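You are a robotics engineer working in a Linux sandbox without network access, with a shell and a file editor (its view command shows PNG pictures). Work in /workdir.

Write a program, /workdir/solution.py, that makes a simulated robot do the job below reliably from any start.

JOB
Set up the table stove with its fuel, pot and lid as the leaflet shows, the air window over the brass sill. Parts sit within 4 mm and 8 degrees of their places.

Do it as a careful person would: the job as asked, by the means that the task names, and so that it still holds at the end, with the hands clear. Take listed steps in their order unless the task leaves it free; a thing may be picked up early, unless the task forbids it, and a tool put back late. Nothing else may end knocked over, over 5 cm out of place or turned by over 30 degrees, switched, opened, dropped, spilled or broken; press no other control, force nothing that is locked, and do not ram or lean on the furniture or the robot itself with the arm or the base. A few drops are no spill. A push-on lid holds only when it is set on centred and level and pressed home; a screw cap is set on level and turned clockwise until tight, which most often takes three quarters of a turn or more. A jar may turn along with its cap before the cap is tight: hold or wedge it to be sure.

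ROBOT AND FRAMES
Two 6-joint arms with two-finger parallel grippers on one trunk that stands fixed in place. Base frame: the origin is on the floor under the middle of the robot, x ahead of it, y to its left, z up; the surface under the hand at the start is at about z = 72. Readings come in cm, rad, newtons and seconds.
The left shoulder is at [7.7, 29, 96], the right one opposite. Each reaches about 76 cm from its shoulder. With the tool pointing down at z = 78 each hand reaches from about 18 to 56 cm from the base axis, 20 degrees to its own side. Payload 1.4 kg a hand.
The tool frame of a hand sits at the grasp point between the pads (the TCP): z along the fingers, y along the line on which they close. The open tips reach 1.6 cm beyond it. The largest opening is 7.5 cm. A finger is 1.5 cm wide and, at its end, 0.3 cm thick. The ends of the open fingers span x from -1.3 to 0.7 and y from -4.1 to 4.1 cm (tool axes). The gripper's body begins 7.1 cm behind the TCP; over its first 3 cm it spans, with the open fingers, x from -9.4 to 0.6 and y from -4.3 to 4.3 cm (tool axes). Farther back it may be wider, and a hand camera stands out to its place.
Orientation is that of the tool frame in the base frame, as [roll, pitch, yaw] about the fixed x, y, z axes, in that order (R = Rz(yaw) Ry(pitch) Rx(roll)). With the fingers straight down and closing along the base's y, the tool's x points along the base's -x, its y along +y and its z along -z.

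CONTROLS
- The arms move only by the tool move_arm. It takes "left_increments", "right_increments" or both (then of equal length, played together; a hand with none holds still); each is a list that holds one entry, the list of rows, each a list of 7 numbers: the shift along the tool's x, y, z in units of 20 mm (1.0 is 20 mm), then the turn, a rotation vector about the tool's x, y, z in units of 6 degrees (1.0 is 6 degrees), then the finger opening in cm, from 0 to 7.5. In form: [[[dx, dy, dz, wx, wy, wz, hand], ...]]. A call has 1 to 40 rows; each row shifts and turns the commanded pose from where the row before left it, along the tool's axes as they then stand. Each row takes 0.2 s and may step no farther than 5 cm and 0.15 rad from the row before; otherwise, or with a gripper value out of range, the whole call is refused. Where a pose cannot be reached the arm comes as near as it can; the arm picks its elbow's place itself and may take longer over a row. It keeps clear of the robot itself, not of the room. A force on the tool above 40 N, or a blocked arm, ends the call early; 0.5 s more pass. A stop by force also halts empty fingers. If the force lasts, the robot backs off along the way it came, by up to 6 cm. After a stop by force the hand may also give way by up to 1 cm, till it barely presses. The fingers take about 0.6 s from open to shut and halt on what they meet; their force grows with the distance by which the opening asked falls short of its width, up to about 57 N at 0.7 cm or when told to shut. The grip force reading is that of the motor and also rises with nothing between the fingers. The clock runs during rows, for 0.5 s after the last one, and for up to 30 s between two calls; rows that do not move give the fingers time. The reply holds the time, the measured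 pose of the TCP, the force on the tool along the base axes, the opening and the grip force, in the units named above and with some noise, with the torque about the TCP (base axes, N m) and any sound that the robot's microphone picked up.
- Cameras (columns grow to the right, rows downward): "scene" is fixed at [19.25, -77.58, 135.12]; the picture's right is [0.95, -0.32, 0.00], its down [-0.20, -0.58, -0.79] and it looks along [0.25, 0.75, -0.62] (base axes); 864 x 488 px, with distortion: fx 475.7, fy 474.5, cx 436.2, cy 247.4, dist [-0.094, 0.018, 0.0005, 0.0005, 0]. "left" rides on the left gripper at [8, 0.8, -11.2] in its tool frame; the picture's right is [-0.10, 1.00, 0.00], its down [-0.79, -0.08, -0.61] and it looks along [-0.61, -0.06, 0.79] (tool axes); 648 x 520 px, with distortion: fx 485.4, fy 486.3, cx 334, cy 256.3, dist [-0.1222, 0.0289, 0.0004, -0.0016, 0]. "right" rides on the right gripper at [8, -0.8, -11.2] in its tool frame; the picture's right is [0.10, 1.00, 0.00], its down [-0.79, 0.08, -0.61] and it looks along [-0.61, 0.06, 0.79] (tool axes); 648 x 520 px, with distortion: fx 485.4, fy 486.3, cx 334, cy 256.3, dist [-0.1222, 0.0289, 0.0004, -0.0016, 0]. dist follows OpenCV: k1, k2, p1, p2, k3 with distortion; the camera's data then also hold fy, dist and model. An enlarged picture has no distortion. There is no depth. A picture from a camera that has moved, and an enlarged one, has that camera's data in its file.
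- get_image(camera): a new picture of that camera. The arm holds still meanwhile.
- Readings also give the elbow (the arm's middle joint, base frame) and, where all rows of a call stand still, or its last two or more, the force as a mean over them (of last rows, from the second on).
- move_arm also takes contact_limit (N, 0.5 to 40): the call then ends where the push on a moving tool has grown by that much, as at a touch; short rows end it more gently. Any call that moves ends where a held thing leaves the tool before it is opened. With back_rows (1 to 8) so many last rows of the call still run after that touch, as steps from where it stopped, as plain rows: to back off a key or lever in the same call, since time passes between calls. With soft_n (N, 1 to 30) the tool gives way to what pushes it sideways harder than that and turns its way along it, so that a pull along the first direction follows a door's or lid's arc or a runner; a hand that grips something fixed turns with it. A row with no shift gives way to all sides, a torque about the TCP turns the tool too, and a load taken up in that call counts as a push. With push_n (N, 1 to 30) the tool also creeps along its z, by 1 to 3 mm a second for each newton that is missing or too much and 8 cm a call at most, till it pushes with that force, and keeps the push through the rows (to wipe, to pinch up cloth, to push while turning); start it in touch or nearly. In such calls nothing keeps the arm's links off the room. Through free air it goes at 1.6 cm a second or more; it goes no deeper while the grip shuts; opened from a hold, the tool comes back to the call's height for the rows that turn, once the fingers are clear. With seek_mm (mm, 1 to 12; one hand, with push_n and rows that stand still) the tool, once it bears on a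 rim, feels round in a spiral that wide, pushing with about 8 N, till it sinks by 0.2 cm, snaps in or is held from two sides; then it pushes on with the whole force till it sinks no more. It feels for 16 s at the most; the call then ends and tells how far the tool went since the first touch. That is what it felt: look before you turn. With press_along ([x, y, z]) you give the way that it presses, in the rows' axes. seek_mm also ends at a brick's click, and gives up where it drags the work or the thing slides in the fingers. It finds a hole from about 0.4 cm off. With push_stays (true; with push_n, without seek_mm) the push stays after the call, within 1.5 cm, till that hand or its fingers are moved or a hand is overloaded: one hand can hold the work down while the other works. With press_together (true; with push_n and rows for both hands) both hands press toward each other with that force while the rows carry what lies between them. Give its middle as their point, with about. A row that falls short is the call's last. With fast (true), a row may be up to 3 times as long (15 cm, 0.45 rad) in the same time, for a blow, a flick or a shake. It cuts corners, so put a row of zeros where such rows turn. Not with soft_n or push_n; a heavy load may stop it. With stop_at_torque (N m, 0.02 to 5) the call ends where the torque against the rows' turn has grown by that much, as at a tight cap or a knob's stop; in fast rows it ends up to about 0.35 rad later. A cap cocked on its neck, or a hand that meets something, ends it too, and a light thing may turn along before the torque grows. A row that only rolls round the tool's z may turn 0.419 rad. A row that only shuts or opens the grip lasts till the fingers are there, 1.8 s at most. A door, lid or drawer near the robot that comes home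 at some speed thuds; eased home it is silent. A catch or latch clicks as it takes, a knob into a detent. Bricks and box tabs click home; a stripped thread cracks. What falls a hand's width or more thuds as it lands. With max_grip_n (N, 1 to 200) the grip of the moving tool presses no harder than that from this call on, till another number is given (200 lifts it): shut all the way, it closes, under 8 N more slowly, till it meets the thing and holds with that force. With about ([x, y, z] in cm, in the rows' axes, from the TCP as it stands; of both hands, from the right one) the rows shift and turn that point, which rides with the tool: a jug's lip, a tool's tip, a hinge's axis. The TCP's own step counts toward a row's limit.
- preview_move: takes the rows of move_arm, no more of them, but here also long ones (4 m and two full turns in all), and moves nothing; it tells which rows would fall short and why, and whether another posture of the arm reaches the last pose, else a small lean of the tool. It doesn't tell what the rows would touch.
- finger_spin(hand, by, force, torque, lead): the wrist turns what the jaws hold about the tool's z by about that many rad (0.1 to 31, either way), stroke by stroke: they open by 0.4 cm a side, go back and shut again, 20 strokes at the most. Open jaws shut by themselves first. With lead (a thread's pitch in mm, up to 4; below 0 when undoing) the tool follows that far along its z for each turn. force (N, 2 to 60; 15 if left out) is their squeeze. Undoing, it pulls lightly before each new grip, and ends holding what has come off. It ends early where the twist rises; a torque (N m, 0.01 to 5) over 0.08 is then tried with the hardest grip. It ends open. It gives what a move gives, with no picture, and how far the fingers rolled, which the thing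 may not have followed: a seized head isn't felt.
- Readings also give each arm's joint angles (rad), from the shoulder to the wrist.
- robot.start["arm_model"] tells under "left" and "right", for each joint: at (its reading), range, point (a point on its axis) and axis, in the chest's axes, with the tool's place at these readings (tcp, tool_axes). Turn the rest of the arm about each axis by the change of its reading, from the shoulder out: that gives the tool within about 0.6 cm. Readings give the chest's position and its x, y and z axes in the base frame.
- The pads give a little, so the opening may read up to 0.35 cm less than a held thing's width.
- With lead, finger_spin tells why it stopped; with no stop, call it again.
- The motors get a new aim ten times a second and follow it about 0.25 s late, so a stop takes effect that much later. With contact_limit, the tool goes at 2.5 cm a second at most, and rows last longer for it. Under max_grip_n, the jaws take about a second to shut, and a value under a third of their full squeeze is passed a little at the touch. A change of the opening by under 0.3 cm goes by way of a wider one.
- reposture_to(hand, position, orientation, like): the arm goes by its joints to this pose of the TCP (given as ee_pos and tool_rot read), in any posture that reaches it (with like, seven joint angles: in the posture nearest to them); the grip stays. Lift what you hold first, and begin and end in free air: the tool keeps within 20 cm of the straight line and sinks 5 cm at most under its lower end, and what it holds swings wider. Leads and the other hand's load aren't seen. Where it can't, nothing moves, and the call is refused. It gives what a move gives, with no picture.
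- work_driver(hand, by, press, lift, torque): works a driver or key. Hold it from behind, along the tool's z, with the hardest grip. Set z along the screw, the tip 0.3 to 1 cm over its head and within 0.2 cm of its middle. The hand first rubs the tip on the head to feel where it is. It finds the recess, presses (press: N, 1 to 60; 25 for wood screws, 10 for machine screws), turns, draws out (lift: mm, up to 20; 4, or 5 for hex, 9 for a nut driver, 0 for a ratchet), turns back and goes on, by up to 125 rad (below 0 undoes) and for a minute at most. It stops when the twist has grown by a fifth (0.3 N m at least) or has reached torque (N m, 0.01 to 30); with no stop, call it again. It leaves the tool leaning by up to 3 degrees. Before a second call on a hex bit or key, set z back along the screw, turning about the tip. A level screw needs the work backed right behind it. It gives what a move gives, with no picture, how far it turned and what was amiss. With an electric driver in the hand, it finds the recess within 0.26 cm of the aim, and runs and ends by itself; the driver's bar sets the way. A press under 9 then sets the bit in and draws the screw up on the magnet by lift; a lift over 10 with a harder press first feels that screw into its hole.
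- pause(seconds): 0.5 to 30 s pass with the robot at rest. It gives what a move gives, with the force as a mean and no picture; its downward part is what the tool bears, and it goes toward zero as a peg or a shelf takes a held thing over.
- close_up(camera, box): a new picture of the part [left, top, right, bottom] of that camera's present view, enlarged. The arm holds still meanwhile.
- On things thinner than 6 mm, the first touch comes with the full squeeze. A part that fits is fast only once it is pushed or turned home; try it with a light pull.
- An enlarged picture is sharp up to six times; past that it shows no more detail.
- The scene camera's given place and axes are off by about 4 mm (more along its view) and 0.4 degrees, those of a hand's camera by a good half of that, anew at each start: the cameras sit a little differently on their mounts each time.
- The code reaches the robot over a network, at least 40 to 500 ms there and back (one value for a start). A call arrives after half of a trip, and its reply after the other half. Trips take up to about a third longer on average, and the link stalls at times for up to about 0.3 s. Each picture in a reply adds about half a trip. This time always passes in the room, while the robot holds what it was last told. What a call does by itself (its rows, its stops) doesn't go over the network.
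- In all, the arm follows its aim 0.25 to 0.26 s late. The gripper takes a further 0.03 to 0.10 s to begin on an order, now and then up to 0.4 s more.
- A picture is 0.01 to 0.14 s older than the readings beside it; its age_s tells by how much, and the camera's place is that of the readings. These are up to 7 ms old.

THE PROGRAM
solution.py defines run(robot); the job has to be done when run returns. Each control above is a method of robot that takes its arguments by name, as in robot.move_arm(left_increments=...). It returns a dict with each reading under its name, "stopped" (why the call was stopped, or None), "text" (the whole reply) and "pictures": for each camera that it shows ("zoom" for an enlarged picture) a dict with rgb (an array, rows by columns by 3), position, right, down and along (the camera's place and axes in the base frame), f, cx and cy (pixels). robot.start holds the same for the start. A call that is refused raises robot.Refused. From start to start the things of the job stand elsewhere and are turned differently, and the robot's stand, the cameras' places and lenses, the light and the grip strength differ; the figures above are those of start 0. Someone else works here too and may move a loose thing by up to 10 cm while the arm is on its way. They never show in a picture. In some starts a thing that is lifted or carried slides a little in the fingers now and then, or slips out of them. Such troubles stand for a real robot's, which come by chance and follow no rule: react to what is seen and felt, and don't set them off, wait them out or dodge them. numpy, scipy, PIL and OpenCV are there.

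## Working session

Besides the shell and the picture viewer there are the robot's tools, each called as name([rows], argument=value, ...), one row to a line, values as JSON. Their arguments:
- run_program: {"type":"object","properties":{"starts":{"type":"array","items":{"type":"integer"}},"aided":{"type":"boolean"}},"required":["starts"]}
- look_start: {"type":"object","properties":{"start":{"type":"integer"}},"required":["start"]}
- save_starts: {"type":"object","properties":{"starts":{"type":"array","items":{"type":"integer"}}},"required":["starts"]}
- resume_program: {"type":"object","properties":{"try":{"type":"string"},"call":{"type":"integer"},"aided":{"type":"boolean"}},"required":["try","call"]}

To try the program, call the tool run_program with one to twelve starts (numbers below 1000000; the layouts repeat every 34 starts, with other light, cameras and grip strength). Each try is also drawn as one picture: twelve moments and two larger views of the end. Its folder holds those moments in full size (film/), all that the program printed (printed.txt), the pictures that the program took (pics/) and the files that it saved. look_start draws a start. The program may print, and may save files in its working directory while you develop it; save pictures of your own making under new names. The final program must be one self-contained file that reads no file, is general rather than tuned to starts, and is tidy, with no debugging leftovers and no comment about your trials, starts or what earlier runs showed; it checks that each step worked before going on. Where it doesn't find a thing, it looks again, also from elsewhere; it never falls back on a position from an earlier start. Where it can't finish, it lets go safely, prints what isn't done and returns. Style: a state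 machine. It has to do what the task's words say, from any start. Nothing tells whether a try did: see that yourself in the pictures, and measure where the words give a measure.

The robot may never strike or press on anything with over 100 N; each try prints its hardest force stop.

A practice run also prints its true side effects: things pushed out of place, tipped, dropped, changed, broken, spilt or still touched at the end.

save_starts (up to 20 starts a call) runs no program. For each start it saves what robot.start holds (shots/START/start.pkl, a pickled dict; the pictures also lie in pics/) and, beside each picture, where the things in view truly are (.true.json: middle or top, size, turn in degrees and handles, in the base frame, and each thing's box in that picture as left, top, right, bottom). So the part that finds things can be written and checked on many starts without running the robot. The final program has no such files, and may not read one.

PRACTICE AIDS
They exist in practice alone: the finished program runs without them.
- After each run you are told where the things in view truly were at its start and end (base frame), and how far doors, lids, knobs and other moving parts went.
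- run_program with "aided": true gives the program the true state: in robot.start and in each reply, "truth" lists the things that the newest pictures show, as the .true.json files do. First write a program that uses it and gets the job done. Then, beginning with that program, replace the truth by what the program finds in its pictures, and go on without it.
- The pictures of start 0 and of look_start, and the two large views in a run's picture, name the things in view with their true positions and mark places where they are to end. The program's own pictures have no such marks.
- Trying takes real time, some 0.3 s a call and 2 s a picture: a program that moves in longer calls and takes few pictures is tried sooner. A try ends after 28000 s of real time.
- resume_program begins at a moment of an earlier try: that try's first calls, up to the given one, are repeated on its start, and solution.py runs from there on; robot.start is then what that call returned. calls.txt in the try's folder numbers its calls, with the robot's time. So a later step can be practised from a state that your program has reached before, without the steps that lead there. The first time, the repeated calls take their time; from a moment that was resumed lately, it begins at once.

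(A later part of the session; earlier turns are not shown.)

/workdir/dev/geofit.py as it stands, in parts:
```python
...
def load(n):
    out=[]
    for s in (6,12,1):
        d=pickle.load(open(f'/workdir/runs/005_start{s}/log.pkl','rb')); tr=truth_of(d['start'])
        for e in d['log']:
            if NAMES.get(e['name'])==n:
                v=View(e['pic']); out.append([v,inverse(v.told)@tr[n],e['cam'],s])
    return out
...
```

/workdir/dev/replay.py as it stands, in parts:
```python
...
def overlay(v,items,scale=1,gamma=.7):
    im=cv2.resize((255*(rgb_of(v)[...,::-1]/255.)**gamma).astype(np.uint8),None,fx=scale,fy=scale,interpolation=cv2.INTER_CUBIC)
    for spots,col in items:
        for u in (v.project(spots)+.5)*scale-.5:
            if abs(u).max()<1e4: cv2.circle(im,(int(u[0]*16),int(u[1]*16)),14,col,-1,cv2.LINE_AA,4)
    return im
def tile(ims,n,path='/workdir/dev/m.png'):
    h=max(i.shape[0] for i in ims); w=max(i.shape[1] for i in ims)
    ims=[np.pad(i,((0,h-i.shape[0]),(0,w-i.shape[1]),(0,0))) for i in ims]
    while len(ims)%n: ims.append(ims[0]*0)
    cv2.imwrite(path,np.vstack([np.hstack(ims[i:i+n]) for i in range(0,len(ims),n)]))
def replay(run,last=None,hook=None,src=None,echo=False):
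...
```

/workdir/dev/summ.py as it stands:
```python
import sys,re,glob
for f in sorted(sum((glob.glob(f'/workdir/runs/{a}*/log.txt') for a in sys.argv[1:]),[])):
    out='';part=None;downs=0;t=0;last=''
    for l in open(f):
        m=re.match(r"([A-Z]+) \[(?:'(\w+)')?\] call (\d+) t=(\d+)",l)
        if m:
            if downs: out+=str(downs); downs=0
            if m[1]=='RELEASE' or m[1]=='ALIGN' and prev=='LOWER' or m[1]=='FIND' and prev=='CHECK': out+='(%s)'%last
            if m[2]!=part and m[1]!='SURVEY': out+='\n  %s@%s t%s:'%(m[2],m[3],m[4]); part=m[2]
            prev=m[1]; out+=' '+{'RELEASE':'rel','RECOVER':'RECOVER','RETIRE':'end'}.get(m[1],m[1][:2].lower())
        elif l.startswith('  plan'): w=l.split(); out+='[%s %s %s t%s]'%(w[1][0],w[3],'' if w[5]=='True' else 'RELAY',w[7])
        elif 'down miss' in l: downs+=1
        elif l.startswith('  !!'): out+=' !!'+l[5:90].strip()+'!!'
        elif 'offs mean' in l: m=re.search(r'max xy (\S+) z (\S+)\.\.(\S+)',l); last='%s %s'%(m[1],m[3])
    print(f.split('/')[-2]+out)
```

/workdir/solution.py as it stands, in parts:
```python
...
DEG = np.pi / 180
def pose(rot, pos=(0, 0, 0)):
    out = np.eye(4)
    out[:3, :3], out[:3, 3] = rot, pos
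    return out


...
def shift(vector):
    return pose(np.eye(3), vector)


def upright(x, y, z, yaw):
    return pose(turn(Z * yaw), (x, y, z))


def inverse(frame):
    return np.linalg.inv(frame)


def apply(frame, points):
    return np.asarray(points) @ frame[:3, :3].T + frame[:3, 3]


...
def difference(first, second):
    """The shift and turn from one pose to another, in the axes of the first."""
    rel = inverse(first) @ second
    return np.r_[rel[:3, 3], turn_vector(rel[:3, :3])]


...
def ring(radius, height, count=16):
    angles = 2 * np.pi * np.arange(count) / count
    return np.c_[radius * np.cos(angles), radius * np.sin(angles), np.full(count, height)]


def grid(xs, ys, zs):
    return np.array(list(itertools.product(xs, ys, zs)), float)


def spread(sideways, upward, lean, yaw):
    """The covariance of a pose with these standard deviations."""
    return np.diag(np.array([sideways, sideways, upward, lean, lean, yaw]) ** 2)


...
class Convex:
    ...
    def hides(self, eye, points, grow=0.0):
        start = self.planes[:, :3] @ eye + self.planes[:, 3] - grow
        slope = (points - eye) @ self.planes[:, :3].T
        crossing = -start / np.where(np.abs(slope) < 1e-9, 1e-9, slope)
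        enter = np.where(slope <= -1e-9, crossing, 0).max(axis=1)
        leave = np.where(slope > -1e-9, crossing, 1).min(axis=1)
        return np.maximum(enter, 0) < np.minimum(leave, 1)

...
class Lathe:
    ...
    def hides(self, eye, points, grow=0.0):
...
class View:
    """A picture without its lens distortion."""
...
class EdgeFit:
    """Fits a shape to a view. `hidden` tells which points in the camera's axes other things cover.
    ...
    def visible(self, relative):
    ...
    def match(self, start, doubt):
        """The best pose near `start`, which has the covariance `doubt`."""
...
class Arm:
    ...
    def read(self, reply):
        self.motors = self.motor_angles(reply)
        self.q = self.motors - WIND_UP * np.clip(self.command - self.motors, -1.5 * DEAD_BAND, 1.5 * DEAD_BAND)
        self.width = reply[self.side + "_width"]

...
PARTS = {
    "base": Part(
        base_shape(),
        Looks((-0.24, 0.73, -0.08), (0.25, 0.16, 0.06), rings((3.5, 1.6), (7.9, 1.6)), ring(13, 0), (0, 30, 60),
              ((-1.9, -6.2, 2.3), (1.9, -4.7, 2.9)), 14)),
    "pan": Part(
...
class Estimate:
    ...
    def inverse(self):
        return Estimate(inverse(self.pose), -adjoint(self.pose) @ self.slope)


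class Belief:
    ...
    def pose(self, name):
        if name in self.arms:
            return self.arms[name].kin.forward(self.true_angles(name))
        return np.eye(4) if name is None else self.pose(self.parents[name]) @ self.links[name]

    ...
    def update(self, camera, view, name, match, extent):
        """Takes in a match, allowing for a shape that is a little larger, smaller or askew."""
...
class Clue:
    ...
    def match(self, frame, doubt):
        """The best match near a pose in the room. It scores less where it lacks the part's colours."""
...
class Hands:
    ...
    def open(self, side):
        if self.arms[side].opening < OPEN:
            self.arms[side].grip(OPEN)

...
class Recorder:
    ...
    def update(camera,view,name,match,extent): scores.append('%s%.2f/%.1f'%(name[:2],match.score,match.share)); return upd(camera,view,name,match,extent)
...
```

```bash
cd /workdir; python dev/summ.py 024; cat runs/023_start22/pics/255_zoom.json; echo; cat > dev/t_s22.py <<'E'
import sys,json,cv2,numpy as np,types
m=types.ModuleType('sol'); sys.modules['sol']=m; exec(compile(open('/workdir/runs/023_start22/solution.py').read(),'sol','exec'),m.__dict__); globals().update({k:v for k,v in m.__dict__.items() if not k.startswith('__')})
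np.set_printoptions(precision=2,suppress=True,linewidth=200)
exec(open('/workdir/dev/replay.py').read().split("if __name__")[0].split('def rgb_of')[0].split('def unpack')[0]); exec('def rgb_of'+open('/workdir/dev/replay.py').read().split('def rgb_of')[1].split('def replay')[0])
ims=[]
for n in sys.argv[1:]:
    p=json.load(open(f'/workdir/runs/023_start22/pics/{n}.json')); p['rgb']=cv2.imread(f'/workdir/runs/023_start22/pics/{n}.png')[...,::-1]
    v=View(p); B=inverse(v.told)@upright(47.3,-5.5,72,179*DEG); none=lambda s:np.zeros(len(s),bool)
    best=None
    for d in grid((-2,0,2),(-2,0,2),(-2,0,2)):
        r=EdgeFit(v,PARTS['stove'].shape,none).match(B@shift(Z*1.7+d),spread(1,1,.06,.06))
        if best is None or r.score>best.score: best=r
    S=best.pose; hid=lambda s:PARTS['stove'].shape.hides(inverse(S)[:3,3],apply(inverse(S),s),.1)
    b=max((EdgeFit(v,PARTS['base'].shape,hid).match(S@shift(-Z*h),spread(.3,.4,.03,.03)) for h in(1.6,2.3,3.3)),key=lambda r:r.score)
    hid2=lambda s:PARTS['base'].shape.hides(inverse(b.pose)[:3,3],apply(inverse(b.pose),s),.1)
    best=EdgeFit(v,PARTS['stove'].shape,hid2).match(S,spread(.1,.1,.01,.01)); S=best.pose
    d=difference(b.pose@shift(Z*1.6),S); e=apply(inverse(b.pose@shift(Z*1.6))@S,ring(6,0))
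    print(n,'%.2f %.2f'%(best.score,b.score),d[:3],d[3:]/DEG,'edge z %.2f..%.2f'%(e[:,2].min(),e[:,2].max()))
    ims.append(overlay(v,[(apply(S,EdgeFit(v,PARTS['stove'].shape,hid2).visible(S)[0]),(255,0,255)),(apply(b.pose,EdgeFit(v,PARTS['base'].shape,hid).visible(b.pose)[0]),(0,255,0))]))
tile(ims[:4],2)
E
OMP_NUM_THREADS=1 timeout 300 python dev/t_s22.py 255_zoom 265_zoom 277_zoom 286_zoom 297_zoom 307_zoom 313_zoom 245_zoom 259_zoom 269_zoom
```

```text
024_start21 wa su fi
  pan@11 t26: pl[r 0.46  t30] re gr1 li ca al3 lo(0.07 -0.05) rel ch(0.07 -0.05) fi
  cup@59 t144: pl[l 1.56  t45] re gr2 li ca al3 lo(0.04 -0.01) rel ch(0.04 -0.01) fi
  tablet@113 t280: pl[r 0.87  t40] re gr1 li ca al4 lo(0.20 0.22) rel ch(0.20 0.22) fi
  stove@160 t390: pl[l 2.79 RELAY t25] re gr1 li ca al3 lo(0.17 0.60) rel ch(0.17 0.60) fi pl[r 1.05  t35] re gr1 li ca al3 lo(0.19 0.57) al3 lo(0.15 0.07) rel ch(0.15 0.07) fi
  trivet@234 t539: pl[r 0.83  t30] re gr1 li ca al3 lo(0.09 0.07) rel ch(0.09 0.07) fi
  pot@267 t605: pl[r 0.43  t30] re gr1 li ca al3 lo(0.09 -0.01) al6 lo(0.04 -0.04) rel ch(0.04 -0.04) fi
  lid@313 t696: pl[r 4.50  t45] re gr1 li ca al7 lo(0.11 0.15) rel ch(0.11 0.15) fi re end
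024_start22 wa su fi
  pan@13 t34: pl[r 0.25  t25] re gr1 li ca al4 lo(0.02 -0.01) rel ch(0.02 -0.01) fi
  cup@45 t97: pl[r 1.15  t40] re gr2 li ca al3 lo(0.10 0.06) rel ch(0.10 0.06) fi
  tablet@82 t170: pl[l 0.71  t30] re gr1 li ca al4 lo(0.25 0.08) al3 lo(0.19 0.13) rel ch(0.19 0.13) fi
  stove@128 t263: pl[l 2.14 RELAY t20] re gr1 li ca al2 lo(0.04 0.46) rel ch(0.04 0.46) fi pl[r 0.57  t25] re gr1 li ca al2 lo(0.09 0.02) rel ch(0.09 0.02) fi
  trivet@191 t385: pl[l 0.57  t30] re gr1 li ca al3 lo(0.12 0.03) rel ch(0.12 0.03) fi
  pot@224 t448: pl[r 0.27  t25] re gr1 li ca al5 lo(0.12 0.03) rel ch(0.12 0.03) fi
  lid@259 t518: pl[r 0.97  t25] re gr1 li ca !!Interrupted stopped in row 10 (right hand): the held thing left the tool; the command!! RECOVER fi pl[r 0.87  t25] re gr1 li ca al3 lo(0.10 0.16) rel ch(0.10 0.16) fi re end
{"position": [31.19, 18.54, 89.3], "right": [0.864, 0.4974, 0.0779], "down": [0.0046, -0.1625, 0.9867], "along": [0.5035, -0.8521, -0.1426], "f": 726.6, "cx": 269.8, "cy": 409.8, "age_s": 0.03}
255_zoom 0.55 0.39 [-0.21  0.27  0.32] [-0.62  0.23 -0.19] edge z 0.25..0.39
265_zoom 0.55 0.37 [-0.21  0.25  0.33] [-0.71  0.47  0.74] edge z 0.25..0.42
277_zoom 0.54 0.40 [-0.17  0.21  0.28] [-0.59  0.22  0.13] edge z 0.22..0.35
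286_zoom 0.54 0.39 [-0.13  0.21  0.33] [-0.45  0.06  0.12] edge z 0.28..0.37
297_zoom 0.28 0.09 [-0.01 -0.17  1.21] [ 0.1   2.34 -0.93] edge z 0.96..1.45
307_zoom 0.54 0.43 [-0.11  0.22 -0.04] [-0.25 -0.13  0.14] edge z -0.07..-0.01
313_zoom 0.57 0.40 [ 0.08 -0.13  0.21] [ 1.2  -0.67 -0.35] edge z 0.06..0.35
245_zoom 0.52 0.40 [-0.06  0.25  1.63] [-0.52  0.02 -0.11] edge z 1.58..1.69
259_zoom 0.53 0.42 [-0.2   0.06  1.87] [-0.08  0.14 -0.09] edge z 1.86..1.89
269_zoom 0.53 0.41 [-0.18  0.19  1.76] [-0.33  0.23 -0.12] edge z 1.71..1.80
```

run_program(starts=[343,346,347,348,349,350,351,352,355,357,359,360], aided=true)

```text
start 343: the program ran to its end; ended at 622 s after 275 calls; force stops 0; side effects: none; picture: runs/025_start343/film.png
truly, at the start (base frame, cm): slate stove base middle [42.0, -6.0, 74.3], turned -90.0 degrees; round ash pan middle [23.2, 8.1, 72.9], turned 49.0 degrees; brass fire cup middle [51.0, 10.2, 73.5], turned 119.0 degrees; blue fuel tablet middle [22.7, 23.0, 73.2], turned 161.0 degrees; clay stove middle [39.4, 20.8, 76.1], turned -97.0 degrees; iron cross trivet middle [24.7, -10.7, 72.8], turned 177.0 degrees; black stew pot middle [47.0, -25.0, 74.9], turned 76.0 degrees; wooden pot lid middle [26.1, -31.9, 73.9], turned -17.0 degrees; leaflet middle [70.7, -7.5, 85.3], turned -98.0 degrees
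truly, at the end (base frame, cm): slate stove base middle [42.0, -6.0, 74.3], turned -90.0 degrees; round ash pan middle [42.0, -6.0, 74.5], turned -146.0 degrees; brass fire cup middle [42.1, -6.0, 76.9], turned 90.0 degrees; blue fuel tablet middle [42.1, -6.0, 78.6], turned 162.0 degrees; clay stove middle [42.0, -6.0, 77.7], turned -90.0 degrees; iron cross trivet middle [42.1, -6.1, 81.8], turned 0.0 degrees; black stew pot middle [42.2, -6.1, 84.8], turned 77.0 degrees; wooden pot lid middle [42.0, -6.0, 88.8], turned -90.0 degrees
The stove is set up.

start 346: the program ran to its end; ended at 661 s after 281 calls; force stops 0; side effects: none; picture: runs/025_start346/film.png
truly, at the start (base frame, cm): slate stove base middle [43.7, 1.7, 74.3], turned -92.0 degrees; round ash pan middle [25.1, 19.7, 72.9], turned 178.0 degrees; brass fire cup middle [25.6, 30.8, 73.5], turned 173.0 degrees; blue fuel tablet middle [32.9, 38.8, 73.2], turned 73.0 degrees; clay stove middle [45.2, 22.5, 76.1], turned -104.0 degrees; iron cross trivet middle [25.0, 0.0, 72.8], turned -48.0 degrees; black stew pot middle [42.2, -22.2, 74.9], turned -75.0 degrees; wooden pot lid middle [24.6, -20.0, 73.9], turned 0.0 degrees; leaflet middle [66.4, -6.1, 85.3], turned -95.0 degrees
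truly, at the end (base frame, cm): slate stove base middle [43.7, 1.7, 74.3], turned -92.0 degrees; round ash pan middle [43.7, 1.8, 74.5], turned 175.0 degrees; brass fire cup middle [43.7, 1.7, 76.9], turned -160.0 degrees; blue fuel tablet middle [43.9, 1.7, 78.6], turned 72.0 degrees; clay stove middle [43.7, 1.7, 77.7], turned -92.0 degrees; iron cross trivet middle [43.7, 1.7, 81.8], turned -2.0 degrees; black stew pot middle [43.7, 1.7, 84.8], turned -77.0 degrees; wooden pot lid middle [43.6, 1.8, 88.8], turned 88.0 degrees
The stove is set up.

start 347: the program ran to its end; ended at 759 s after 364 calls; force stops 0; side effects: none; picture: runs/025_start347/film.png
truly, at the start (base frame, cm): slate stove base middle [56.4, -5.5, 74.3], turned -88.0 degrees; round ash pan middle [38.1, 11.2, 72.9], turned -127.0 degrees; brass fire cup middle [64.0, 28.0, 73.5], turned -15.0 degrees; blue fuel tablet middle [32.3, 22.8, 73.2], turned -67.0 degrees; clay stove middle [55.5, 13.4, 76.1], turned -14.0 degrees; iron cross trivet middle [35.0, -16.6, 72.8], turned 175.0 degrees; black stew pot middle [54.6, -26.1, 74.9], turned -102.0 degrees; wooden pot lid middle [34.5, -34.1, 73.9], turned 97.0 degrees
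truly, at the end (base frame, cm): slate stove base middle [56.4, -5.5, 74.3], turned -88.0 degrees; round ash pan middle [56.4, -5.5, 74.5], turned -126.0 degrees; brass fire cup middle [56.4, -5.5, 76.9], turned -29.0 degrees; blue fuel tablet middle [56.5, -5.5, 78.6], turned -92.0 degrees; clay stove middle [56.5, -5.4, 77.7], turned -88.0 degrees; iron cross trivet middle [56.5, -5.3, 81.8], turned -178.0 degrees; black stew pot middle [56.5, -5.4, 84.8], turned -99.0 degrees; wooden pot lid middle [56.5, -5.3, 88.8], turned -87.0 degrees
Trouble in LOWER: the tablet has slid in the fingers
The stove is set up.

start 348: the program ran to its end; ended at 1101 s after 431 calls; force stops 0; side effects: none; picture: runs/025_start348/film.png
truly, at the start (base frame, cm): slate stove base middle [54.6, -3.0, 74.3], turned -87.0 degrees; round ash pan middle [39.4, 22.8, 72.9], turned 11.0 degrees; brass fire cup middle [29.4, 30.1, 73.5], turned -93.0 degrees; blue fuel tablet middle [47.8, 33.1, 73.2], turned 41.0 degrees; clay stove middle [56.5, 20.4, 76.1], turned 104.0 degrees; iron cross trivet middle [34.4, -4.7, 72.8], turned -50.0 degrees; black stew pot middle [57.6, -31.4, 74.9], turned -81.0 degrees; wooden pot lid middle [36.8, -28.2, 73.9], turned -109.0 degrees
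truly, at the end (base frame, cm): slate stove base middle [54.6, -3.0, 74.3], turned -87.0 degrees; round ash pan middle [54.7, -3.0, 74.5], turned 40.0 degrees; brass fire cup middle [54.7, -3.0, 76.9], turned -58.0 degrees; blue fuel tablet middle [54.8, -3.0, 78.6], turned 44.0 degrees; clay stove middle [54.7, -3.0, 77.7], turned -87.0 degrees; iron cross trivet middle [54.7, -3.1, 81.8], turned -87.0 degrees; black stew pot middle [54.6, -3.1, 84.8], turned -77.0 degrees; wooden pot lid middle [54.7, -3.1, 88.8], turned -88.0 degrees
Trouble in CARRY: stopped in row 10 (left hand): the held thing left the tool; the commanded pose is now the measured one
Trouble in LIFT: the stove did not come along
The stove is set up.

start 349: the program ran to its end; ended at 677 s after 316 calls; force stops 0; side effects: none; picture: runs/025_start349/film.png
truly, at the start (base frame, cm): slate stove base middle [50.4, -9.0, 74.3], turned -3.0 degrees; round ash pan middle [35.3, 8.0, 72.9], turned -110.0 degrees; brass fire cup middle [24.2, 2.2, 73.5], turned 58.0 degrees; clay stove middle [49.7, 14.3, 76.1], turned 170.0 degrees; iron cross trivet middle [30.6, -12.6, 72.8], turned -17.0 degrees; black stew pot middle [53.1, -28.5, 74.9], turned -85.0 degrees; wooden pot lid middle [35.0, -33.4, 73.9], turned -108.0 degrees
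truly, at the end (base frame, cm): slate stove base middle [50.4, -9.0, 74.3], turned -3.0 degrees; round ash pan middle [50.4, -9.0, 74.5], turned -114.0 degrees; brass fire cup middle [50.4, -9.0, 76.9], turned 9.0 degrees; blue fuel tablet middle [50.6, -9.0, 78.6], turned 117.0 degrees; clay stove middle [50.4, -9.0, 77.7], turned -3.0 degrees; iron cross trivet middle [50.4, -9.1, 81.8], turned -93.0 degrees; black stew pot middle [50.4, -9.1, 84.8], turned -85.0 degrees; wooden pot lid middle [50.4, -8.9, 88.8], turned 177.0 degrees
The stove is set up.

start 350: the program ran to its end; ended at 961 s after 372 calls; force stops 0; side effects: none; picture: runs/025_start350/film.png
truly, at the start (base frame, cm): slate stove base middle [55.1, -9.7, 74.3], turned -89.0 degrees; round ash pan middle [36.7, 1.9, 72.9], turned 53.0 degrees; brass fire cup middle [32.6, 20.0, 73.5], turned -96.0 degrees; blue fuel tablet middle [44.9, 21.3, 73.2], turned 94.0 degrees; clay stove middle [54.2, 8.3, 76.1], turned -102.0 degrees; iron cross trivet middle [35.3, -15.4, 72.8], turned 14.0 degrees; black stew pot middle [57.6, -31.7, 74.9], turned 90.0 degrees; wooden pot lid middle [38.8, -39.3, 73.9], turned -140.0 degrees
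truly, at the end (base frame, cm): slate stove base middle [55.1, -9.7, 74.3], turned -89.0 degrees; round ash pan middle [55.2, -9.8, 74.5], turned 53.0 degrees; brass fire cup middle [55.2, -9.8, 76.9], turned -110.0 degrees; blue fuel tablet middle [55.3, -9.8, 78.6], turned 80.0 degrees; clay stove middle [55.1, -9.7, 77.7], turned -89.0 degrees; iron cross trivet middle [55.1, -9.8, 81.8], turned 1.0 degrees; black stew pot middle [55.1, -9.9, 84.8], turned 90.0 degrees; wooden pot lid middle [55.0, -9.7, 88.8], turned -89.0 degrees
The stove is set up.

start 351: the program ran to its end; ended at 601 s after 306 calls; force stops 0; side effects: none; picture: runs/025_start351/film.png
truly, at the start (base frame, cm): slate stove base middle [43.8, -9.5, 74.3], turned -88.0 degrees; round ash pan middle [28.2, 8.3, 72.9], turned -124.0 degrees; brass fire cup middle [29.2, 21.8, 73.5], turned -162.0 degrees; blue fuel tablet middle [30.1, 29.4, 73.2], turned -15.0 degrees; clay stove middle [46.3, 21.5, 76.1], turned -122.0 degrees; iron cross trivet middle [24.5, -10.8, 72.8], turned -48.0 degrees; black stew pot middle [45.0, -30.1, 74.9], turned -70.0 degrees; wooden pot lid middle [26.1, -30.7, 73.9], turned 13.0 degrees; leaflet middle [68.3, -16.8, 85.3], turned -82.0 degrees
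truly, at the end (base frame, cm): slate stove base middle [43.8, -9.5, 74.3], turned -88.0 degrees; round ash pan middle [43.9, -9.5, 74.5], turned -136.0 degrees; brass fire cup middle [43.9, -9.5, 76.9], turned -173.0 degrees; blue fuel tablet middle [43.9, -9.4, 78.6], turned 3.0 degrees; clay stove middle [43.8, -9.5, 77.7], turned -88.0 degrees; iron cross trivet middle [43.8, -9.5, 81.8], turned -88.0 degrees; black stew pot middle [43.7, -9.5, 84.8], turned -64.0 degrees; wooden pot lid middle [43.7, -9.4, 88.8], turned -88.0 degrees
Trouble in CARRY: the lid has slid in the fingers
The stove is set up.

start 352: the program ran to its end; ended at 548 s after 254 calls; force stops 0; side effects: none; picture: runs/025_start352/film.png
truly, at the start (base frame, cm): slate stove base middle [42.4, -5.9, 74.3], turned 179.0 degrees; round ash pan middle [23.2, 11.5, 72.9], turned -72.0 degrees; brass fire cup middle [26.2, 29.0, 73.5], turned -39.0 degrees; blue fuel tablet middle [25.2, 21.8, 73.2], turned 81.0 degrees; clay stove middle [41.7, 20.9, 76.1], turned -148.0 degrees; iron cross trivet middle [23.4, -8.8, 72.8], turned 5.0 degrees; black stew pot middle [47.3, -29.1, 74.9], turned 91.0 degrees; wooden pot lid middle [29.1, -31.5, 73.9], turned -71.0 degrees
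truly, at the end (base frame, cm): slate stove base middle [42.4, -5.9, 74.3], turned 179.0 degrees; brass fire cup middle [42.4, -5.9, 76.9], turned -8.0 degrees; blue fuel tablet middle [42.5, -5.9, 78.6], turned 65.0 degrees; clay stove middle [42.4, -6.0, 77.7], turned 179.0 degrees; iron cross trivet middle [42.4, -6.0, 81.8], turned 89.0 degrees; black stew pot middle [42.4, -6.1, 84.8], turned 90.0 degrees; wooden pot lid middle [42.3, -6.0, 88.8], turned 0.0 degrees
The stove is set up.

start 355: the program ran to its end; ended at 610 s after 289 calls; force stops 0; side effects: none; picture: runs/025_start355/film.png
truly, at the start (base frame, cm): slate stove base middle [44.3, 1.2, 74.3], turned 86.0 degrees; round ash pan middle [25.4, 26.8, 72.9], turned -25.0 degrees; brass fire cup middle [53.6, 29.9, 73.5], turned -40.0 degrees; blue fuel tablet middle [35.4, 38.8, 73.2], turned -45.0 degrees; clay stove middle [41.4, 20.3, 76.1], turned 103.0 degrees; iron cross trivet middle [24.3, 3.9, 72.8], turned 81.0 degrees; black stew pot middle [46.7, -21.0, 74.9], turned 64.0 degrees; wooden pot lid middle [25.7, -26.5, 73.9], turned -175.0 degrees; leaflet middle [71.0, 8.0, 85.3], turned -95.0 degrees
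truly, at the end (base frame, cm): slate stove base middle [44.3, 1.2, 74.3], turned 86.0 degrees; round ash pan middle [44.3, 1.2, 74.5], turned 37.0 degrees; brass fire cup middle [44.3, 1.2, 76.9], turned -44.0 degrees; blue fuel tablet middle [44.4, 1.2, 78.6], turned -49.0 degrees; clay stove middle [44.3, 1.2, 77.7], turned 86.0 degrees; iron cross trivet middle [44.3, 1.2, 81.8], turned -4.0 degrees; black stew pot middle [44.2, 1.2, 84.8], turned 62.0 degrees; wooden pot lid middle [44.2, 1.3, 88.8], turned -93.0 degrees
The stove is set up.

start 357: the program ran to its end; ended at 568 s after 272 calls; force stops 0; side effects: none; picture: runs/025_start357/film.png
truly, at the start (base frame, cm): slate stove base middle [49.1, 0.1, 74.3], turned -78.0 degrees; round ash pan middle [29.4, 9.2, 72.9], turned 176.0 degrees; brass fire cup middle [32.4, 26.1, 73.5], turned 59.0 degrees; blue fuel tablet middle [36.7, 36.5, 73.2], turned 37.0 degrees; clay stove middle [45.1, 24.9, 76.1], turned -169.0 degrees; iron cross trivet middle [29.2, -7.0, 72.8], turned -91.0 degrees; black stew pot middle [52.5, -25.2, 74.9], turned 95.0 degrees; wooden pot lid middle [33.3, -26.4, 73.9], turned 134.0 degrees
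truly, at the end (base frame, cm): slate stove base middle [49.1, 0.1, 74.3], turned -78.0 degrees; round ash pan middle [49.2, 0.1, 74.5], turned 173.0 degrees; brass fire cup middle [49.2, 0.1, 76.9], turned -4.0 degrees; blue fuel tablet middle [49.3, 0.0, 78.6], turned 34.0 degrees; clay stove middle [49.1, 0.1, 77.7], turned -78.0 degrees; iron cross trivet middle [49.1, 0.1, 81.8], turned -168.0 degrees; black stew pot middle [49.2, 0.0, 84.8], turned 93.0 degrees; wooden pot lid middle [49.1, 0.0, 88.8], turned 101.0 degrees
The stove is set up.

start 359: the program ran to its end; ended at 1002 s after 390 calls; force stops 0; side effects: none; picture: runs/025_start359/film.png
truly, at the start (base frame, cm): slate stove base middle [52.8, -11.8, 74.3], turned -87.0 degrees; round ash pan middle [39.0, 7.2, 72.9], turned 6.0 degrees; brass fire cup middle [35.2, 18.2, 73.5], turned -103.0 degrees; blue fuel tablet middle [45.3, 21.3, 73.2], turned -73.0 degrees; clay stove middle [55.5, 7.5, 76.1], turned -156.0 degrees; iron cross trivet middle [34.0, -14.3, 72.8], turned 177.0 degrees; black stew pot middle [56.4, -30.7, 74.9], turned -87.0 degrees; wooden pot lid middle [38.3, -35.7, 73.9], turned -167.0 degrees
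truly, at the end (base frame, cm): slate stove base middle [52.8, -11.8, 74.3], turned -87.0 degrees; round ash pan middle [52.9, -11.8, 74.5], turned 10.0 degrees; brass fire cup middle [52.9, -11.8, 76.9], turned -110.0 degrees; blue fuel tablet middle [53.0, -11.9, 78.6], turned -68.0 degrees; clay stove middle [52.9, -11.9, 77.7], turned -87.0 degrees; iron cross trivet middle [52.8, -11.9, 81.8], turned -177.0 degrees; black stew pot middle [52.9, -12.0, 84.8], turned -83.0 degrees; wooden pot lid middle [52.7, -12.0, 88.8], turned 92.0 degrees
Trouble in LIFT: stopped in row 9 (right hand): the held thing left the tool; the commanded pose is now the measured one
Trouble in CARRY: stopped in row 9 (right hand): the held thing left the tool; the commanded pose is now the measured one
The stove is set up.

start 360: the program ran to its end; ended at 820 s after 332 calls; force stops 0; side effects: none; picture: runs/025_start360/film.png
truly, at the start (base frame, cm): slate stove base middle [42.0, -1.0, 74.3], turned -90.0 degrees; round ash pan middle [31.5, 14.8, 72.9], turned 9.0 degrees; brass fire cup middle [32.7, 28.4, 73.5], turned -9.0 degrees; blue fuel tablet middle [41.2, 33.5, 73.2], turned 37.0 degrees; clay stove middle [46.4, 21.5, 76.1], turned -111.0 degrees; iron cross trivet middle [22.9, -6.9, 72.8], turned 171.0 degrees; black stew pot middle [47.1, -20.0, 74.9], turned 164.0 degrees; wooden pot lid middle [27.3, -28.5, 73.9], turned 53.0 degrees; leaflet middle [69.7, -0.8, 85.3], turned -93.0 degrees
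truly, at the end (base frame, cm): slate stove base middle [42.0, -1.0, 74.3], turned -90.0 degrees; round ash pan middle [42.0, -1.0, 74.5], turned 8.0 degrees; brass fire cup middle [42.0, -1.0, 76.9], turned -8.0 degrees; blue fuel tablet middle [41.9, -1.2, 78.6], turned 34.0 degrees; clay stove middle [41.9, -1.1, 77.7], turned -90.0 degrees; iron cross trivet middle [42.0, -1.1, 81.8], turned 0.0 degrees; black stew pot middle [41.9, -1.1, 84.8], turned 165.0 degrees; wooden pot lid middle [41.9, -1.1, 88.8], turned 90.0 degrees
Trouble in ALIGN: the tablet does not go in
The stove is set up.
```

```bash
cd /workdir; python dev/summ.py 025_start347 025_start348 025_start350 025_start359 025_start360 | cut -c1-420
```

```text
025_start347 wa su fi
  pan@16 t39: pl[r 0.51  t30] re gr1 li ca al4 lo(0.01 -0.01) rel ch(0.01 -0.01) fi
  cup@51 t112: pl[l 1.23  t40] re gr1 li ca al3 lo(0.07 0.06) rel ch(0.07 0.06) fi
  tablet@84 t177: pl[r 0.77  t35] re gr1 li ca al3 lo !!Setback the tablet has slid in the fingers!! RECOVER ca al3 lo(0.25 0.60) rel ch(0.25 0.60) fi pl[r 0.52  t30] re gr1 li ca al4 lo(0.10 -0.03) rel ch(0.10 -0.03) fi
  stove@167 t349: pl[l 1.92  t50] re gr1 li ca al3 lo(0.11 0.52) al2 lo(0.08 0.07) rel ch(0.08 0.07) fi
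  trivet@214 t442: pl[r 1.12  t30] re gr1 li ca al4 lo(0.08 0.09) rel ch(0.08 0.09) fi
  pot@248 t514: pl[r 0.44  t30] re gr1 li ca al4 lo(0.05 -0.04) rel ch(0.05 -0.04) fi
  lid@282 t581: pl[r 5.83 RELAY t35] re gr1 li ca al4 lo(0.17 0.20) rel ch(0.17 0.20) fi pl[r 3.45  t65] re gr1 li ca al3 lo(0.13 0.14) rel ch(0.13 0.14) fi re end
025_start348 wa su fi
  pan@11 t29: pl[l 0.96  t35] re gr1 li ca !!Interrupted stopped in row 10 (left hand): the held thing left the tool; the commande!! RECOVER fi pl[l 0.96  t35] re gr1 li ca al5 lo(0.02 0.04) rel ch(0.02 0.04) fi
  cup@68 t198: pl[l 1.38  t35] re gr2 li ca al6 lo(0.07 0.06) rel ch(0.07 0.06) fi
  tablet@108 t306: pl[l 0.82  t35] re gr1 li ca al2 lo(0.12 0.08) rel ch(0.12 0.08) fi
  stove@142 t386: pl[l 2.68 RELAY t15] re gr1 li !!Setback the stove did not come along!! RECOVER ca al3 lo(0.13 0.72) rel ch(0.13 0.72) fi pl[l 2.58 RELAY t15] re gr1 li ca al3 lo(0.10 0.69) rel ch(0.10 0.69) fi pl[r 0.86  t35] re gr1 li ca al4 lo(0.19 0.58) al2 lo(0.12 0.50) al3 lo(0.18 0.01) rel ch(0.18 0.01) fi
  trivet@257 t666: pl[r 0.78  t30] re gr2 li ca al6 lo(0.07 0.06) rel ch(0.07 0.06) fi
  pot@295 t762: pl[r 0.41  t25] re gr1 li ca al3 lo(0.02 -0.03) rel ch(0.02 -0.03) fi
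  lid@328 t839: pl[r 4.86 RELAY t35] re gr2 li ca al2 lo(0.17 0.36) al4 lo(0.17 0.41) al2 lo(0.20 0.14) rel ch(0.20 0.14) fi pl[r 2.89  t60] re gr2 li ca al3 lo(0.05 0.18) rel ch(0.05 0.18) fi re end
025_start350 wa su fi
  pan@11 t29: pl[r 0.27  t25] re gr1 li ca al6 lo(0.06 -0.03) rel ch(0.06 -0.03) fi
  cup@59 t157: pl[r 0.52  t30] re gr1 li ca al7 lo(0.03 0.04) rel ch(0.03 0.04) fi
  tablet@109 t287: pl[r 1.39  t45] re gr2 li ca al2 lo(0.11 -0.02) rel ch(0.11 -0.02) fi
  stove@153 t390: pl[r 1.08  t40] re gr4 li ca al3 lo(0.15 0.49) al7 lo(0.28 0.67) al8 lo(0.17 0.11) rel ch(0.17 0.11) fi
  trivet@253 t678: pl[r 0.58  t25] re gr1 li ca al5 lo(0.05 0.07) rel ch(0.05 0.07) fi
  pot@287 t750: pl[r 0.27  t25] re gr2 li ca al6 lo(0.09 -0.02) rel ch(0.09 -0.02) fi
  lid@325 t836: pl[r 3.53  t45] re gr2 li ca al6 lo(0.06 0.21) rel ch(0.06 0.21) fi re end
025_start359 wa su fi
  pan@11 t27: pl[r 0.29  t25] re gr1 li ca al6 lo(0.08 -0.06) rel ch(0.08 -0.06) fi
  cup@47 t106: pl[r 0.60  t35] re gr1 li ca al3 lo(0.24 -0.07) al3 lo(0.20 -0.06) al2 lo(0.22 -0.06) al2 lo(0.16 -0.07) rel ch(0.16 -0.07) fi
  tablet@108 t227: pl[l 1.54  t45] re gr1 li ca al6 lo(0.17 0.15) rel ch(0.17 0.15) fi
  stove@144 t308: pl[l 1.91  t50] re gr1 li ca al4 lo(0.15 0.49) al3 lo(0.15 -0.03) rel ch(0.15 -0.03) fi
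  trivet@195 t415: pl[r 0.50  t25] re gr1 li !!Interrupted stopped in row 9 (right hand): the held thing left the tool; the commande!! RECOVER fi pl[r 0.50  t25] re gr2 li ca al5 lo(0.06 0.07) rel ch(0.06 0.07) fi
  pot@251 t612: pl[r 0.34  t25] re gr1 li ca al4 lo(0.10 0.04) rel ch(0.10 0.04) fi
  lid@285 t682: pl[r 4.88 RELAY t30] re gr1 li ca !!Interrupted stopped in row 9 (right hand): the held thing left the tool; the commande!! RECOVER fi pl[r 4.88 RELAY t30] re gr1 li ca al4 lo(0.04 0.18) rel ch(0.04 0.18) fi pl[l 3.13  t70] re gr2 li ca al3 lo(0.07 0.10) rel ch(0.07 0.10) fi re end
025_start360 wa su fi
  pan@11 t29: pl[r 0.23  t20] re gr1 li ca al4 lo(0.06 0.01) rel ch(0.06 0.01) fi
  cup@43 t106: pl[l 0.38  t15] re gr1 li ca al5 lo(0.09 0.05) rel ch(0.09 0.05) fi
  tablet@78 t190: pl[l 0.29  t20] re gr1 li ca al2 lo(0.35 0.12) al5 lo(0.30 0.07) al5 lo(0.43 0.10) al4 lo(0.47 0.11) al5 lo(0.49 0.12) al !!Setback the tablet does not go in!! RECOVER ca al5 lo(0.27 0.01) rel ch(0.27 0.01) fi
  stove@180 t440: pl[l 0.25  t20] re gr3 li ca al5 lo(0.05 0.01) rel ch(0.05 0.01) fi
  trivet@220 t536: pl[r 3.73  t15] re gr1 li ca al5 lo(0.07 0.08) rel ch(0.07 0.08) fi
  pot@258 t637: pl[r 0.16  t20] re gr2 li ca al2 lo(0.06 -0.06) rel ch(0.06 -0.06) fi
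  lid@291 t708: pl[r 2.87  t15] re gr1 li ca al2 lo(0.07 0.11) rel ch(0.07 0.11) fi re end
```

```bash
cd /workdir; awk '/^ALIGN \[.tablet/{p=1} /^PLAN \[.stove/{p=0} p' runs/025_start360/log.txt | grep -v "down miss" | cut -c1-200 | head -70
```

```text
ALIGN ['tablet'] call 99 t=241 real=414
   look 101 left f485 ba0.60/0.5 po0.69/0.6 pa0.68/0.4 cu0.61/0.6 ta0.70/0.7 missing ['leaflet']  rel [-0.23  0.05  5.93] true [-0.3  0.   6. ] tilt 0.3/1
   look 102 right f907 ba0.55/0.6 pa0.50/0.6 cu0.57/0.7 ta0.72/0.5 missing ['leaflet']  rel [-0.2   0.03  5.92] true [-0.2  0.   6. ] tilt 0.3/1
   offs mean [-0.   -0.05 -0.1 ] max xy 0.05 z -0.11..-0.10 trim [-4.19  1.19 -3.22 -1.53 -2.11 -3.81] F [-0.1, -0.1, 1.8]
LOWER ['tablet'] call 103 t=253 real=431
   offs mean [-0.   -0.05  1.55] max xy 0.05 z 1.54..1.55 trim [-4.19  1.19 -3.22 -1.53 -2.11 -3.81] F [-0.1, -0.1, 1.8]
   look 106 left f485 ba0.59/0.5 po0.70/0.5 pa0.67/0.5 cu0.63/0.5 ta0.77/0.5 missing ['leaflet']  rel [-0.21  0.14  4.35] true [-0.1  0.   4.3] tilt 0.8/1
   look 107 right f907 ba0.55/0.6 pa0.49/0.6 cu0.56/0.6 ta0.72/0.4 missing ['leaflet']  rel [-0.18 -0.26  4.34] true [-0.1  0.   4.3] tilt 0.5/1
   offs mean [-0.2  -0.29  0.11] max xy 0.35 z 0.09..0.12 trim [-4.19  1.19 -3.22 -1.53 -2.11 -3.81] F [-0.4, 0.3, 1.6]
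ALIGN ['tablet'] call 108 t=262 real=451
   look 110 left f485 ba0.61/0.4 po0.70/0.6 pa0.67/0.4 cu0.62/0.6 ta0.70/0.7 missing ['leaflet']  rel [-0.12  0.19  5.61] true [-0.2  0.2  5.7] tilt 0.2/0
   look 111 right f907 ba0.54/0.6 pa0.49/0.6 cu0.55/0.7 ta0.72/0.5 missing ['leaflet']  rel [-0.11  0.19  5.61] true [-0.2  0.2  5.7] tilt 0.0/0
   offs mean [-0.05 -0.14 -0.12] max xy 0.14 z -0.12..-0.12 trim [-6.6  -1.06 -2.99 -1.15 -1.71 -2.35] F [-0.4, -0.9, 2.0]
   offs mean [ 0.1  -0.08  0.14] max xy 0.13 z 0.13..0.15 trim [-7.08 -0.42 -2.22 -0.91 -3.5  -4.48] F [-0.1, -0.2, 2.2]
   offs mean [-0.01 -0.15  0.01] max xy 0.15 z 0.00..0.01 trim [-8.08 -0.54 -2.11  0.17 -3.85 -5.2 ] F [-0.5, -0.6, 2.2]
   offs mean [-0.06 -0.05 -0.11] max xy 0.08 z -0.12..-0.11 trim [-8.85 -0.44 -4.13  2.71 -4.31 -5.15] F [-0.3, -0.5, 1.3]
LOWER ['tablet'] call 115 t=284 real=482
   offs mean [-0.06 -0.05  1.54] max xy 0.08 z 1.53..1.54 trim [-8.85 -0.44 -4.13  2.71 -4.31 -5.15] F [-0.3, -0.5, 1.3]
   look 118 left f485 ba0.60/0.5 po0.72/0.5 pa0.66/0.5 cu0.62/0.5 ta0.78/0.5 missing ['leaflet']  rel [-0.12  0.09  4.32] true [ 0.  -0.1  4.3] tilt 0.3/0
   look 119 right f907 ba0.55/0.6 pa0.50/0.6 cu0.54/0.6 ta0.73/0.3 missing ['leaflet']  rel [-0.1  -0.29  4.32] true [ 0.  -0.1  4.3] tilt 0.2/0
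   offs mean [-0.09 -0.28  0.06] max xy 0.30 z 0.06..0.07 trim [-8.85 -0.44 -4.13  2.71 -4.31 -5.15] F [0.2, -0.6, 1.9]
ALIGN ['tablet'] call 120 t=294 real=504
   look 122 left f485 ba0.62/0.4 po0.70/0.6 pa0.67/0.4 cu0.61/0.6 ta0.71/0.7 missing ['leaflet']  rel [-0.1   0.08  5.91] true [-0.2  0.1  6. ] tilt 0.6/0
   look 123 right f905 ba0.56/0.6 pa0.51/0.6 cu0.60/0.7 ta0.72/0.5 missing ['leaflet']  rel [-0.09  0.08  5.92] true [-0.2  0.1  6. ] tilt 0.4/0
   offs mean [-0.06 -0.06 -0.09] max xy 0.08 z -0.09..-0.08 trim [-11.3    1.86  -8.08   6.18  -4.77  -5.36] F [-0.4, -0.7, 2.3]
   offs mean [ 0.07 -0.08  0.08] max xy 0.11 z 0.08..0.09 trim [-11.64   1.9   -7.08   6.16  -5.31  -5.21] F [-0.7, 0.2, 1.9]
   offs mean [-0.06 -0.2   0.08] max xy 0.21 z 0.07..0.09 trim [-12.49   1.35  -4.91   4.67  -3.97  -5.41] F [-0.8, -0.5, 2.1]
   offs mean [ 0.08  0.01 -0.04] max xy 0.08 z -0.05..-0.02 trim [-12.97   1.06  -5.08   5.77  -6.4   -6.38] F [0.3, -0.9, 2.0]
LOWER ['tablet'] call 127 t=316 real=538
   offs mean [0.08 0.01 1.61] max xy 0.08 z 1.60..1.63 trim [-12.97   1.06  -5.08   5.77  -6.4   -6.38] F [0.3, -0.9, 2.0]
   look 130 left f485 ba0.60/0.5 po0.73/0.6 pa0.66/0.5 cu0.61/0.5 ta0.75/0.5 missing ['leaflet']  rel [-0.11  0.05  4.33] true [ 0.  -0.1  4.3] tilt 0.4/0
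   look 131 right f905 ba0.55/0.6 pa0.51/0.6 cu0.58/0.6 ta0.70/0.3 missing ['leaflet']  rel [-0.09 -0.34  4.31] true [ 0.  -0.1  4.3] tilt 0.2/0
   offs mean [-0.11 -0.42  0.09] max xy 0.43 z 0.09..0.10 trim [-12.97   1.06  -5.08   5.77  -6.4   -6.38] F [-2.9, 2.7, 2.1]
ALIGN ['tablet'] call 132 t=325 real=557
   look 134 left f485 ba0.60/0.5 po0.70/0.6 pa0.66/0.5 cu0.59/0.6 ta0.67/0.7 missing ['leaflet']  rel [-0.14  0.39  5.49] true [-0.2  0.4  5.6] tilt 0.6/1
   look 135 right f904 ba0.55/0.6 pa0.51/0.6 cu0.55/0.7 ta0.75/0.5 missing ['leaflet']  rel [-0.14  0.4   5.51] true [-0.2  0.4  5.6] tilt 0.8/1
   offs mean [ 0.16 -0.05 -0.  ] max xy 0.17 z -0.02..0.01 trim [-12.55  -1.64  -3.76   4.29  -5.04  -4.99] F [-1.4, -1.1, 1.1]
   offs mean [-0.15  0.05 -0.33] max xy 0.15 z -0.33..-0.32 trim [-12.76  -2.01  -8.05   8.64  -4.61  -5.51] F [-1.3, 0.9, 0.9]
   offs mean [-0.07  0.02  0.03] max xy 0.07 z 0.02..0.03 trim [-13.23  -1.97  -7.53   7.1   -5.65  -7.47] F [-0.1, 0.3, 2.6]
LOWER ['tablet'] call 138 t=343 real=589
   offs mean [-0.07  0.02  1.68] max xy 0.07 z 1.67..1.68 trim [-13.23  -1.97  -7.53   7.1   -5.65  -7.47] F [-0.1, 0.3, 2.6]
   look 141 left f485 ba0.58/0.5 po0.73/0.6 pa0.66/0.5 cu0.62/0.5 ta0.77/0.5 missing ['leaflet']  rel [-0.09 -0.04  4.34] true [ 0.  -0.2  4.3] tilt 0.2/0
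   look 142 right f904 ba0.55/0.6 pa0.49/0.6 cu0.57/0.6 ta0.72/0.3 missing ['leaflet']  rel [-0.07 -0.43  4.31] true [ 0.  -0.2  4.3] tilt 0.1/0
   offs mean [-0.13 -0.46  0.1 ] max xy 0.47 z 0.10..0.11 trim [-13.23  -1.97  -7.53   7.1   -5.65  -7.47] F [-0.4, 1.4, 1.2]
ALIGN ['tablet'] call 143 t=353 real=612
   look 145 left f485 ba0.61/0.4 po0.70/0.6 pa0.68/0.4 cu0.63/0.6 ta0.70/0.7 missing ['leaflet']  rel [ 0.15 -0.02  5.89] true [0.1 0.  6. ] tilt 0.9/1
   look 146 right f905 ba0.55/0.6 pa0.50/0.6 cu0.58/0.7 ta0.74/0.5 missing ['leaflet']  rel [ 0.15 -0.01  5.9 ] true [0.1 0.  6. ] tilt 0.6/1
   offs mean [0.09 0.02 0.04] max xy 0.09 z 0.03..0.06 trim [-14.9   -0.05  -8.79  10.37  -8.07  -9.59] F [-0.2, -0.2, 2.3]
   offs mean [ 0.07 -0.17 -0.09] max xy 0.18 z -0.10..-0.08 trim [-15.75  -1.52  -7.9   12.15  -8.51  -9.01] F [-0.2, -1.1, 1.8]
   offs mean [-0.06 -0.12  0.02] max xy 0.14 z 0.01..0.03 trim [-17.4   -0.74  -9.26  14.07 -10.52 -10.89] F [-0.4, 0.2, 1.5]
   offs mean [-0.02 -0.1  -0.  ] max xy 0.10 z -0.00..-0.00 trim [-18.08  -1.43  -8.05  13.49 -10.48 -10.37] F [-0.4, -1.1, 2.1]
LOWER ['tablet'] call 150 t=375 real=658
   offs mean [-0.02 -0.1   1.65] max xy 0.10 z 1.65..1.65 trim [-18.08  -1.43  -8.05  13.49 -10.48 -10.37] F [-0.4, -1.1, 2.1]
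   look 153 left f485 ba0.56/0.5 po0.72/0.6 pa0.65/0.5 cu0.62/0.5 ta0.76/0.5 missing ['leaflet']  rel [-0.12 -0.07  4.34] true [ 0.  -0.2  4.3] tilt 0.4/1
   look 154 right f904 ba0.55/0.6 pa0.49/0.6 cu0.56/0.6 ta0.73/0.3 missing ['leaflet']  rel [-0.1  -0.46  4.32] true [ 0.  -0.2  4.3] tilt 0.5/1
   offs mean [-0.15 -0.46  0.1 ] max xy 0.49 z 0.09..0.12 trim [-18.08  -1.43  -8.05  13.49 -10.48 -10.37] F [0.1, 2.5, 3.1]
ALIGN ['tablet'] call 155 t=385 real=688
  !! Setback the tablet does not go in 
RECOVER ['tablet'] call 155 t=385 real=688
   look 158 left f485 ba0.64/0.4 po0.67/0.6 pa0.68/0.3 cu0.61/0.8 ta0.69/0.7 missing ['leaflet']  rel [-0.58 -1.18  6.96] true [-0.6 -1.2  7. ] tilt 1.2/1
   look 159 right f2810 cu0.57/0.5 ta0.65/0.5 missing ['leaflet']  rel [-0.57 -1.18  6.98] true [-0.6 -1.2  7. ] tilt 1.3/1
  holding True seated True goal [40.97 -0.47 77.36] depth 1.10
CARRY ['tablet'] call 159 t=389 real=702
   look 163 left f485 ba0.64/0.4 po0.68/0.6 pa0.68/0.4 cu0.63/0.7 ta0.69/0.7 missing ['leaflet']  rel [-0.66 -0.52  6.93] true [-0.7 -0.5  7. ] tilt 0.4/0
   look 164 right f897 ba0.55/0.6 pa0.51/0.6 cu0.62/0.8 ta0.74/0.5 missing ['leaflet']  rel [-0.63 -0.53  6.94] true [-0.7 -0.5  7. ] tilt 0.4/0
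ALIGN ['tablet'] call 164 t=402 real=732
   look 166 left f485 ba0.62/0.4 po0.68/0.6 pa0.68/0.4 cu0.66/0.6 ta0.70/0.7 missing ['leaflet']  rel [-0.57 -0.62  5.55] true [-0.6 -0.6  5.6] tilt 0.5/0
   look 167 right f901 ba0.55/0.6 pa0.51/0.6 cu0.59/0.5 ta0.66/0.5 missing ['leaflet']  rel [-0.56 -0.61  5.57] true [-0.6 -0.6  5.6] tilt 0.5/0
   offs mean [-0.19 -0.21 -0.08] max xy 0.28 z -0.09..-0.07 trim [-17.83   0.93 -13.05  18.1   -7.25  -8.19] F [-0.9, -0.5, 1.4]
   offs mean [-0.01 -0.22 -0.12] max xy 0.22 z -0.12..-0.11 trim [-19.26  -0.7  -12.21  19.79  -8.2  -10.82] F [-0.3, -0.2, 2.5]
```

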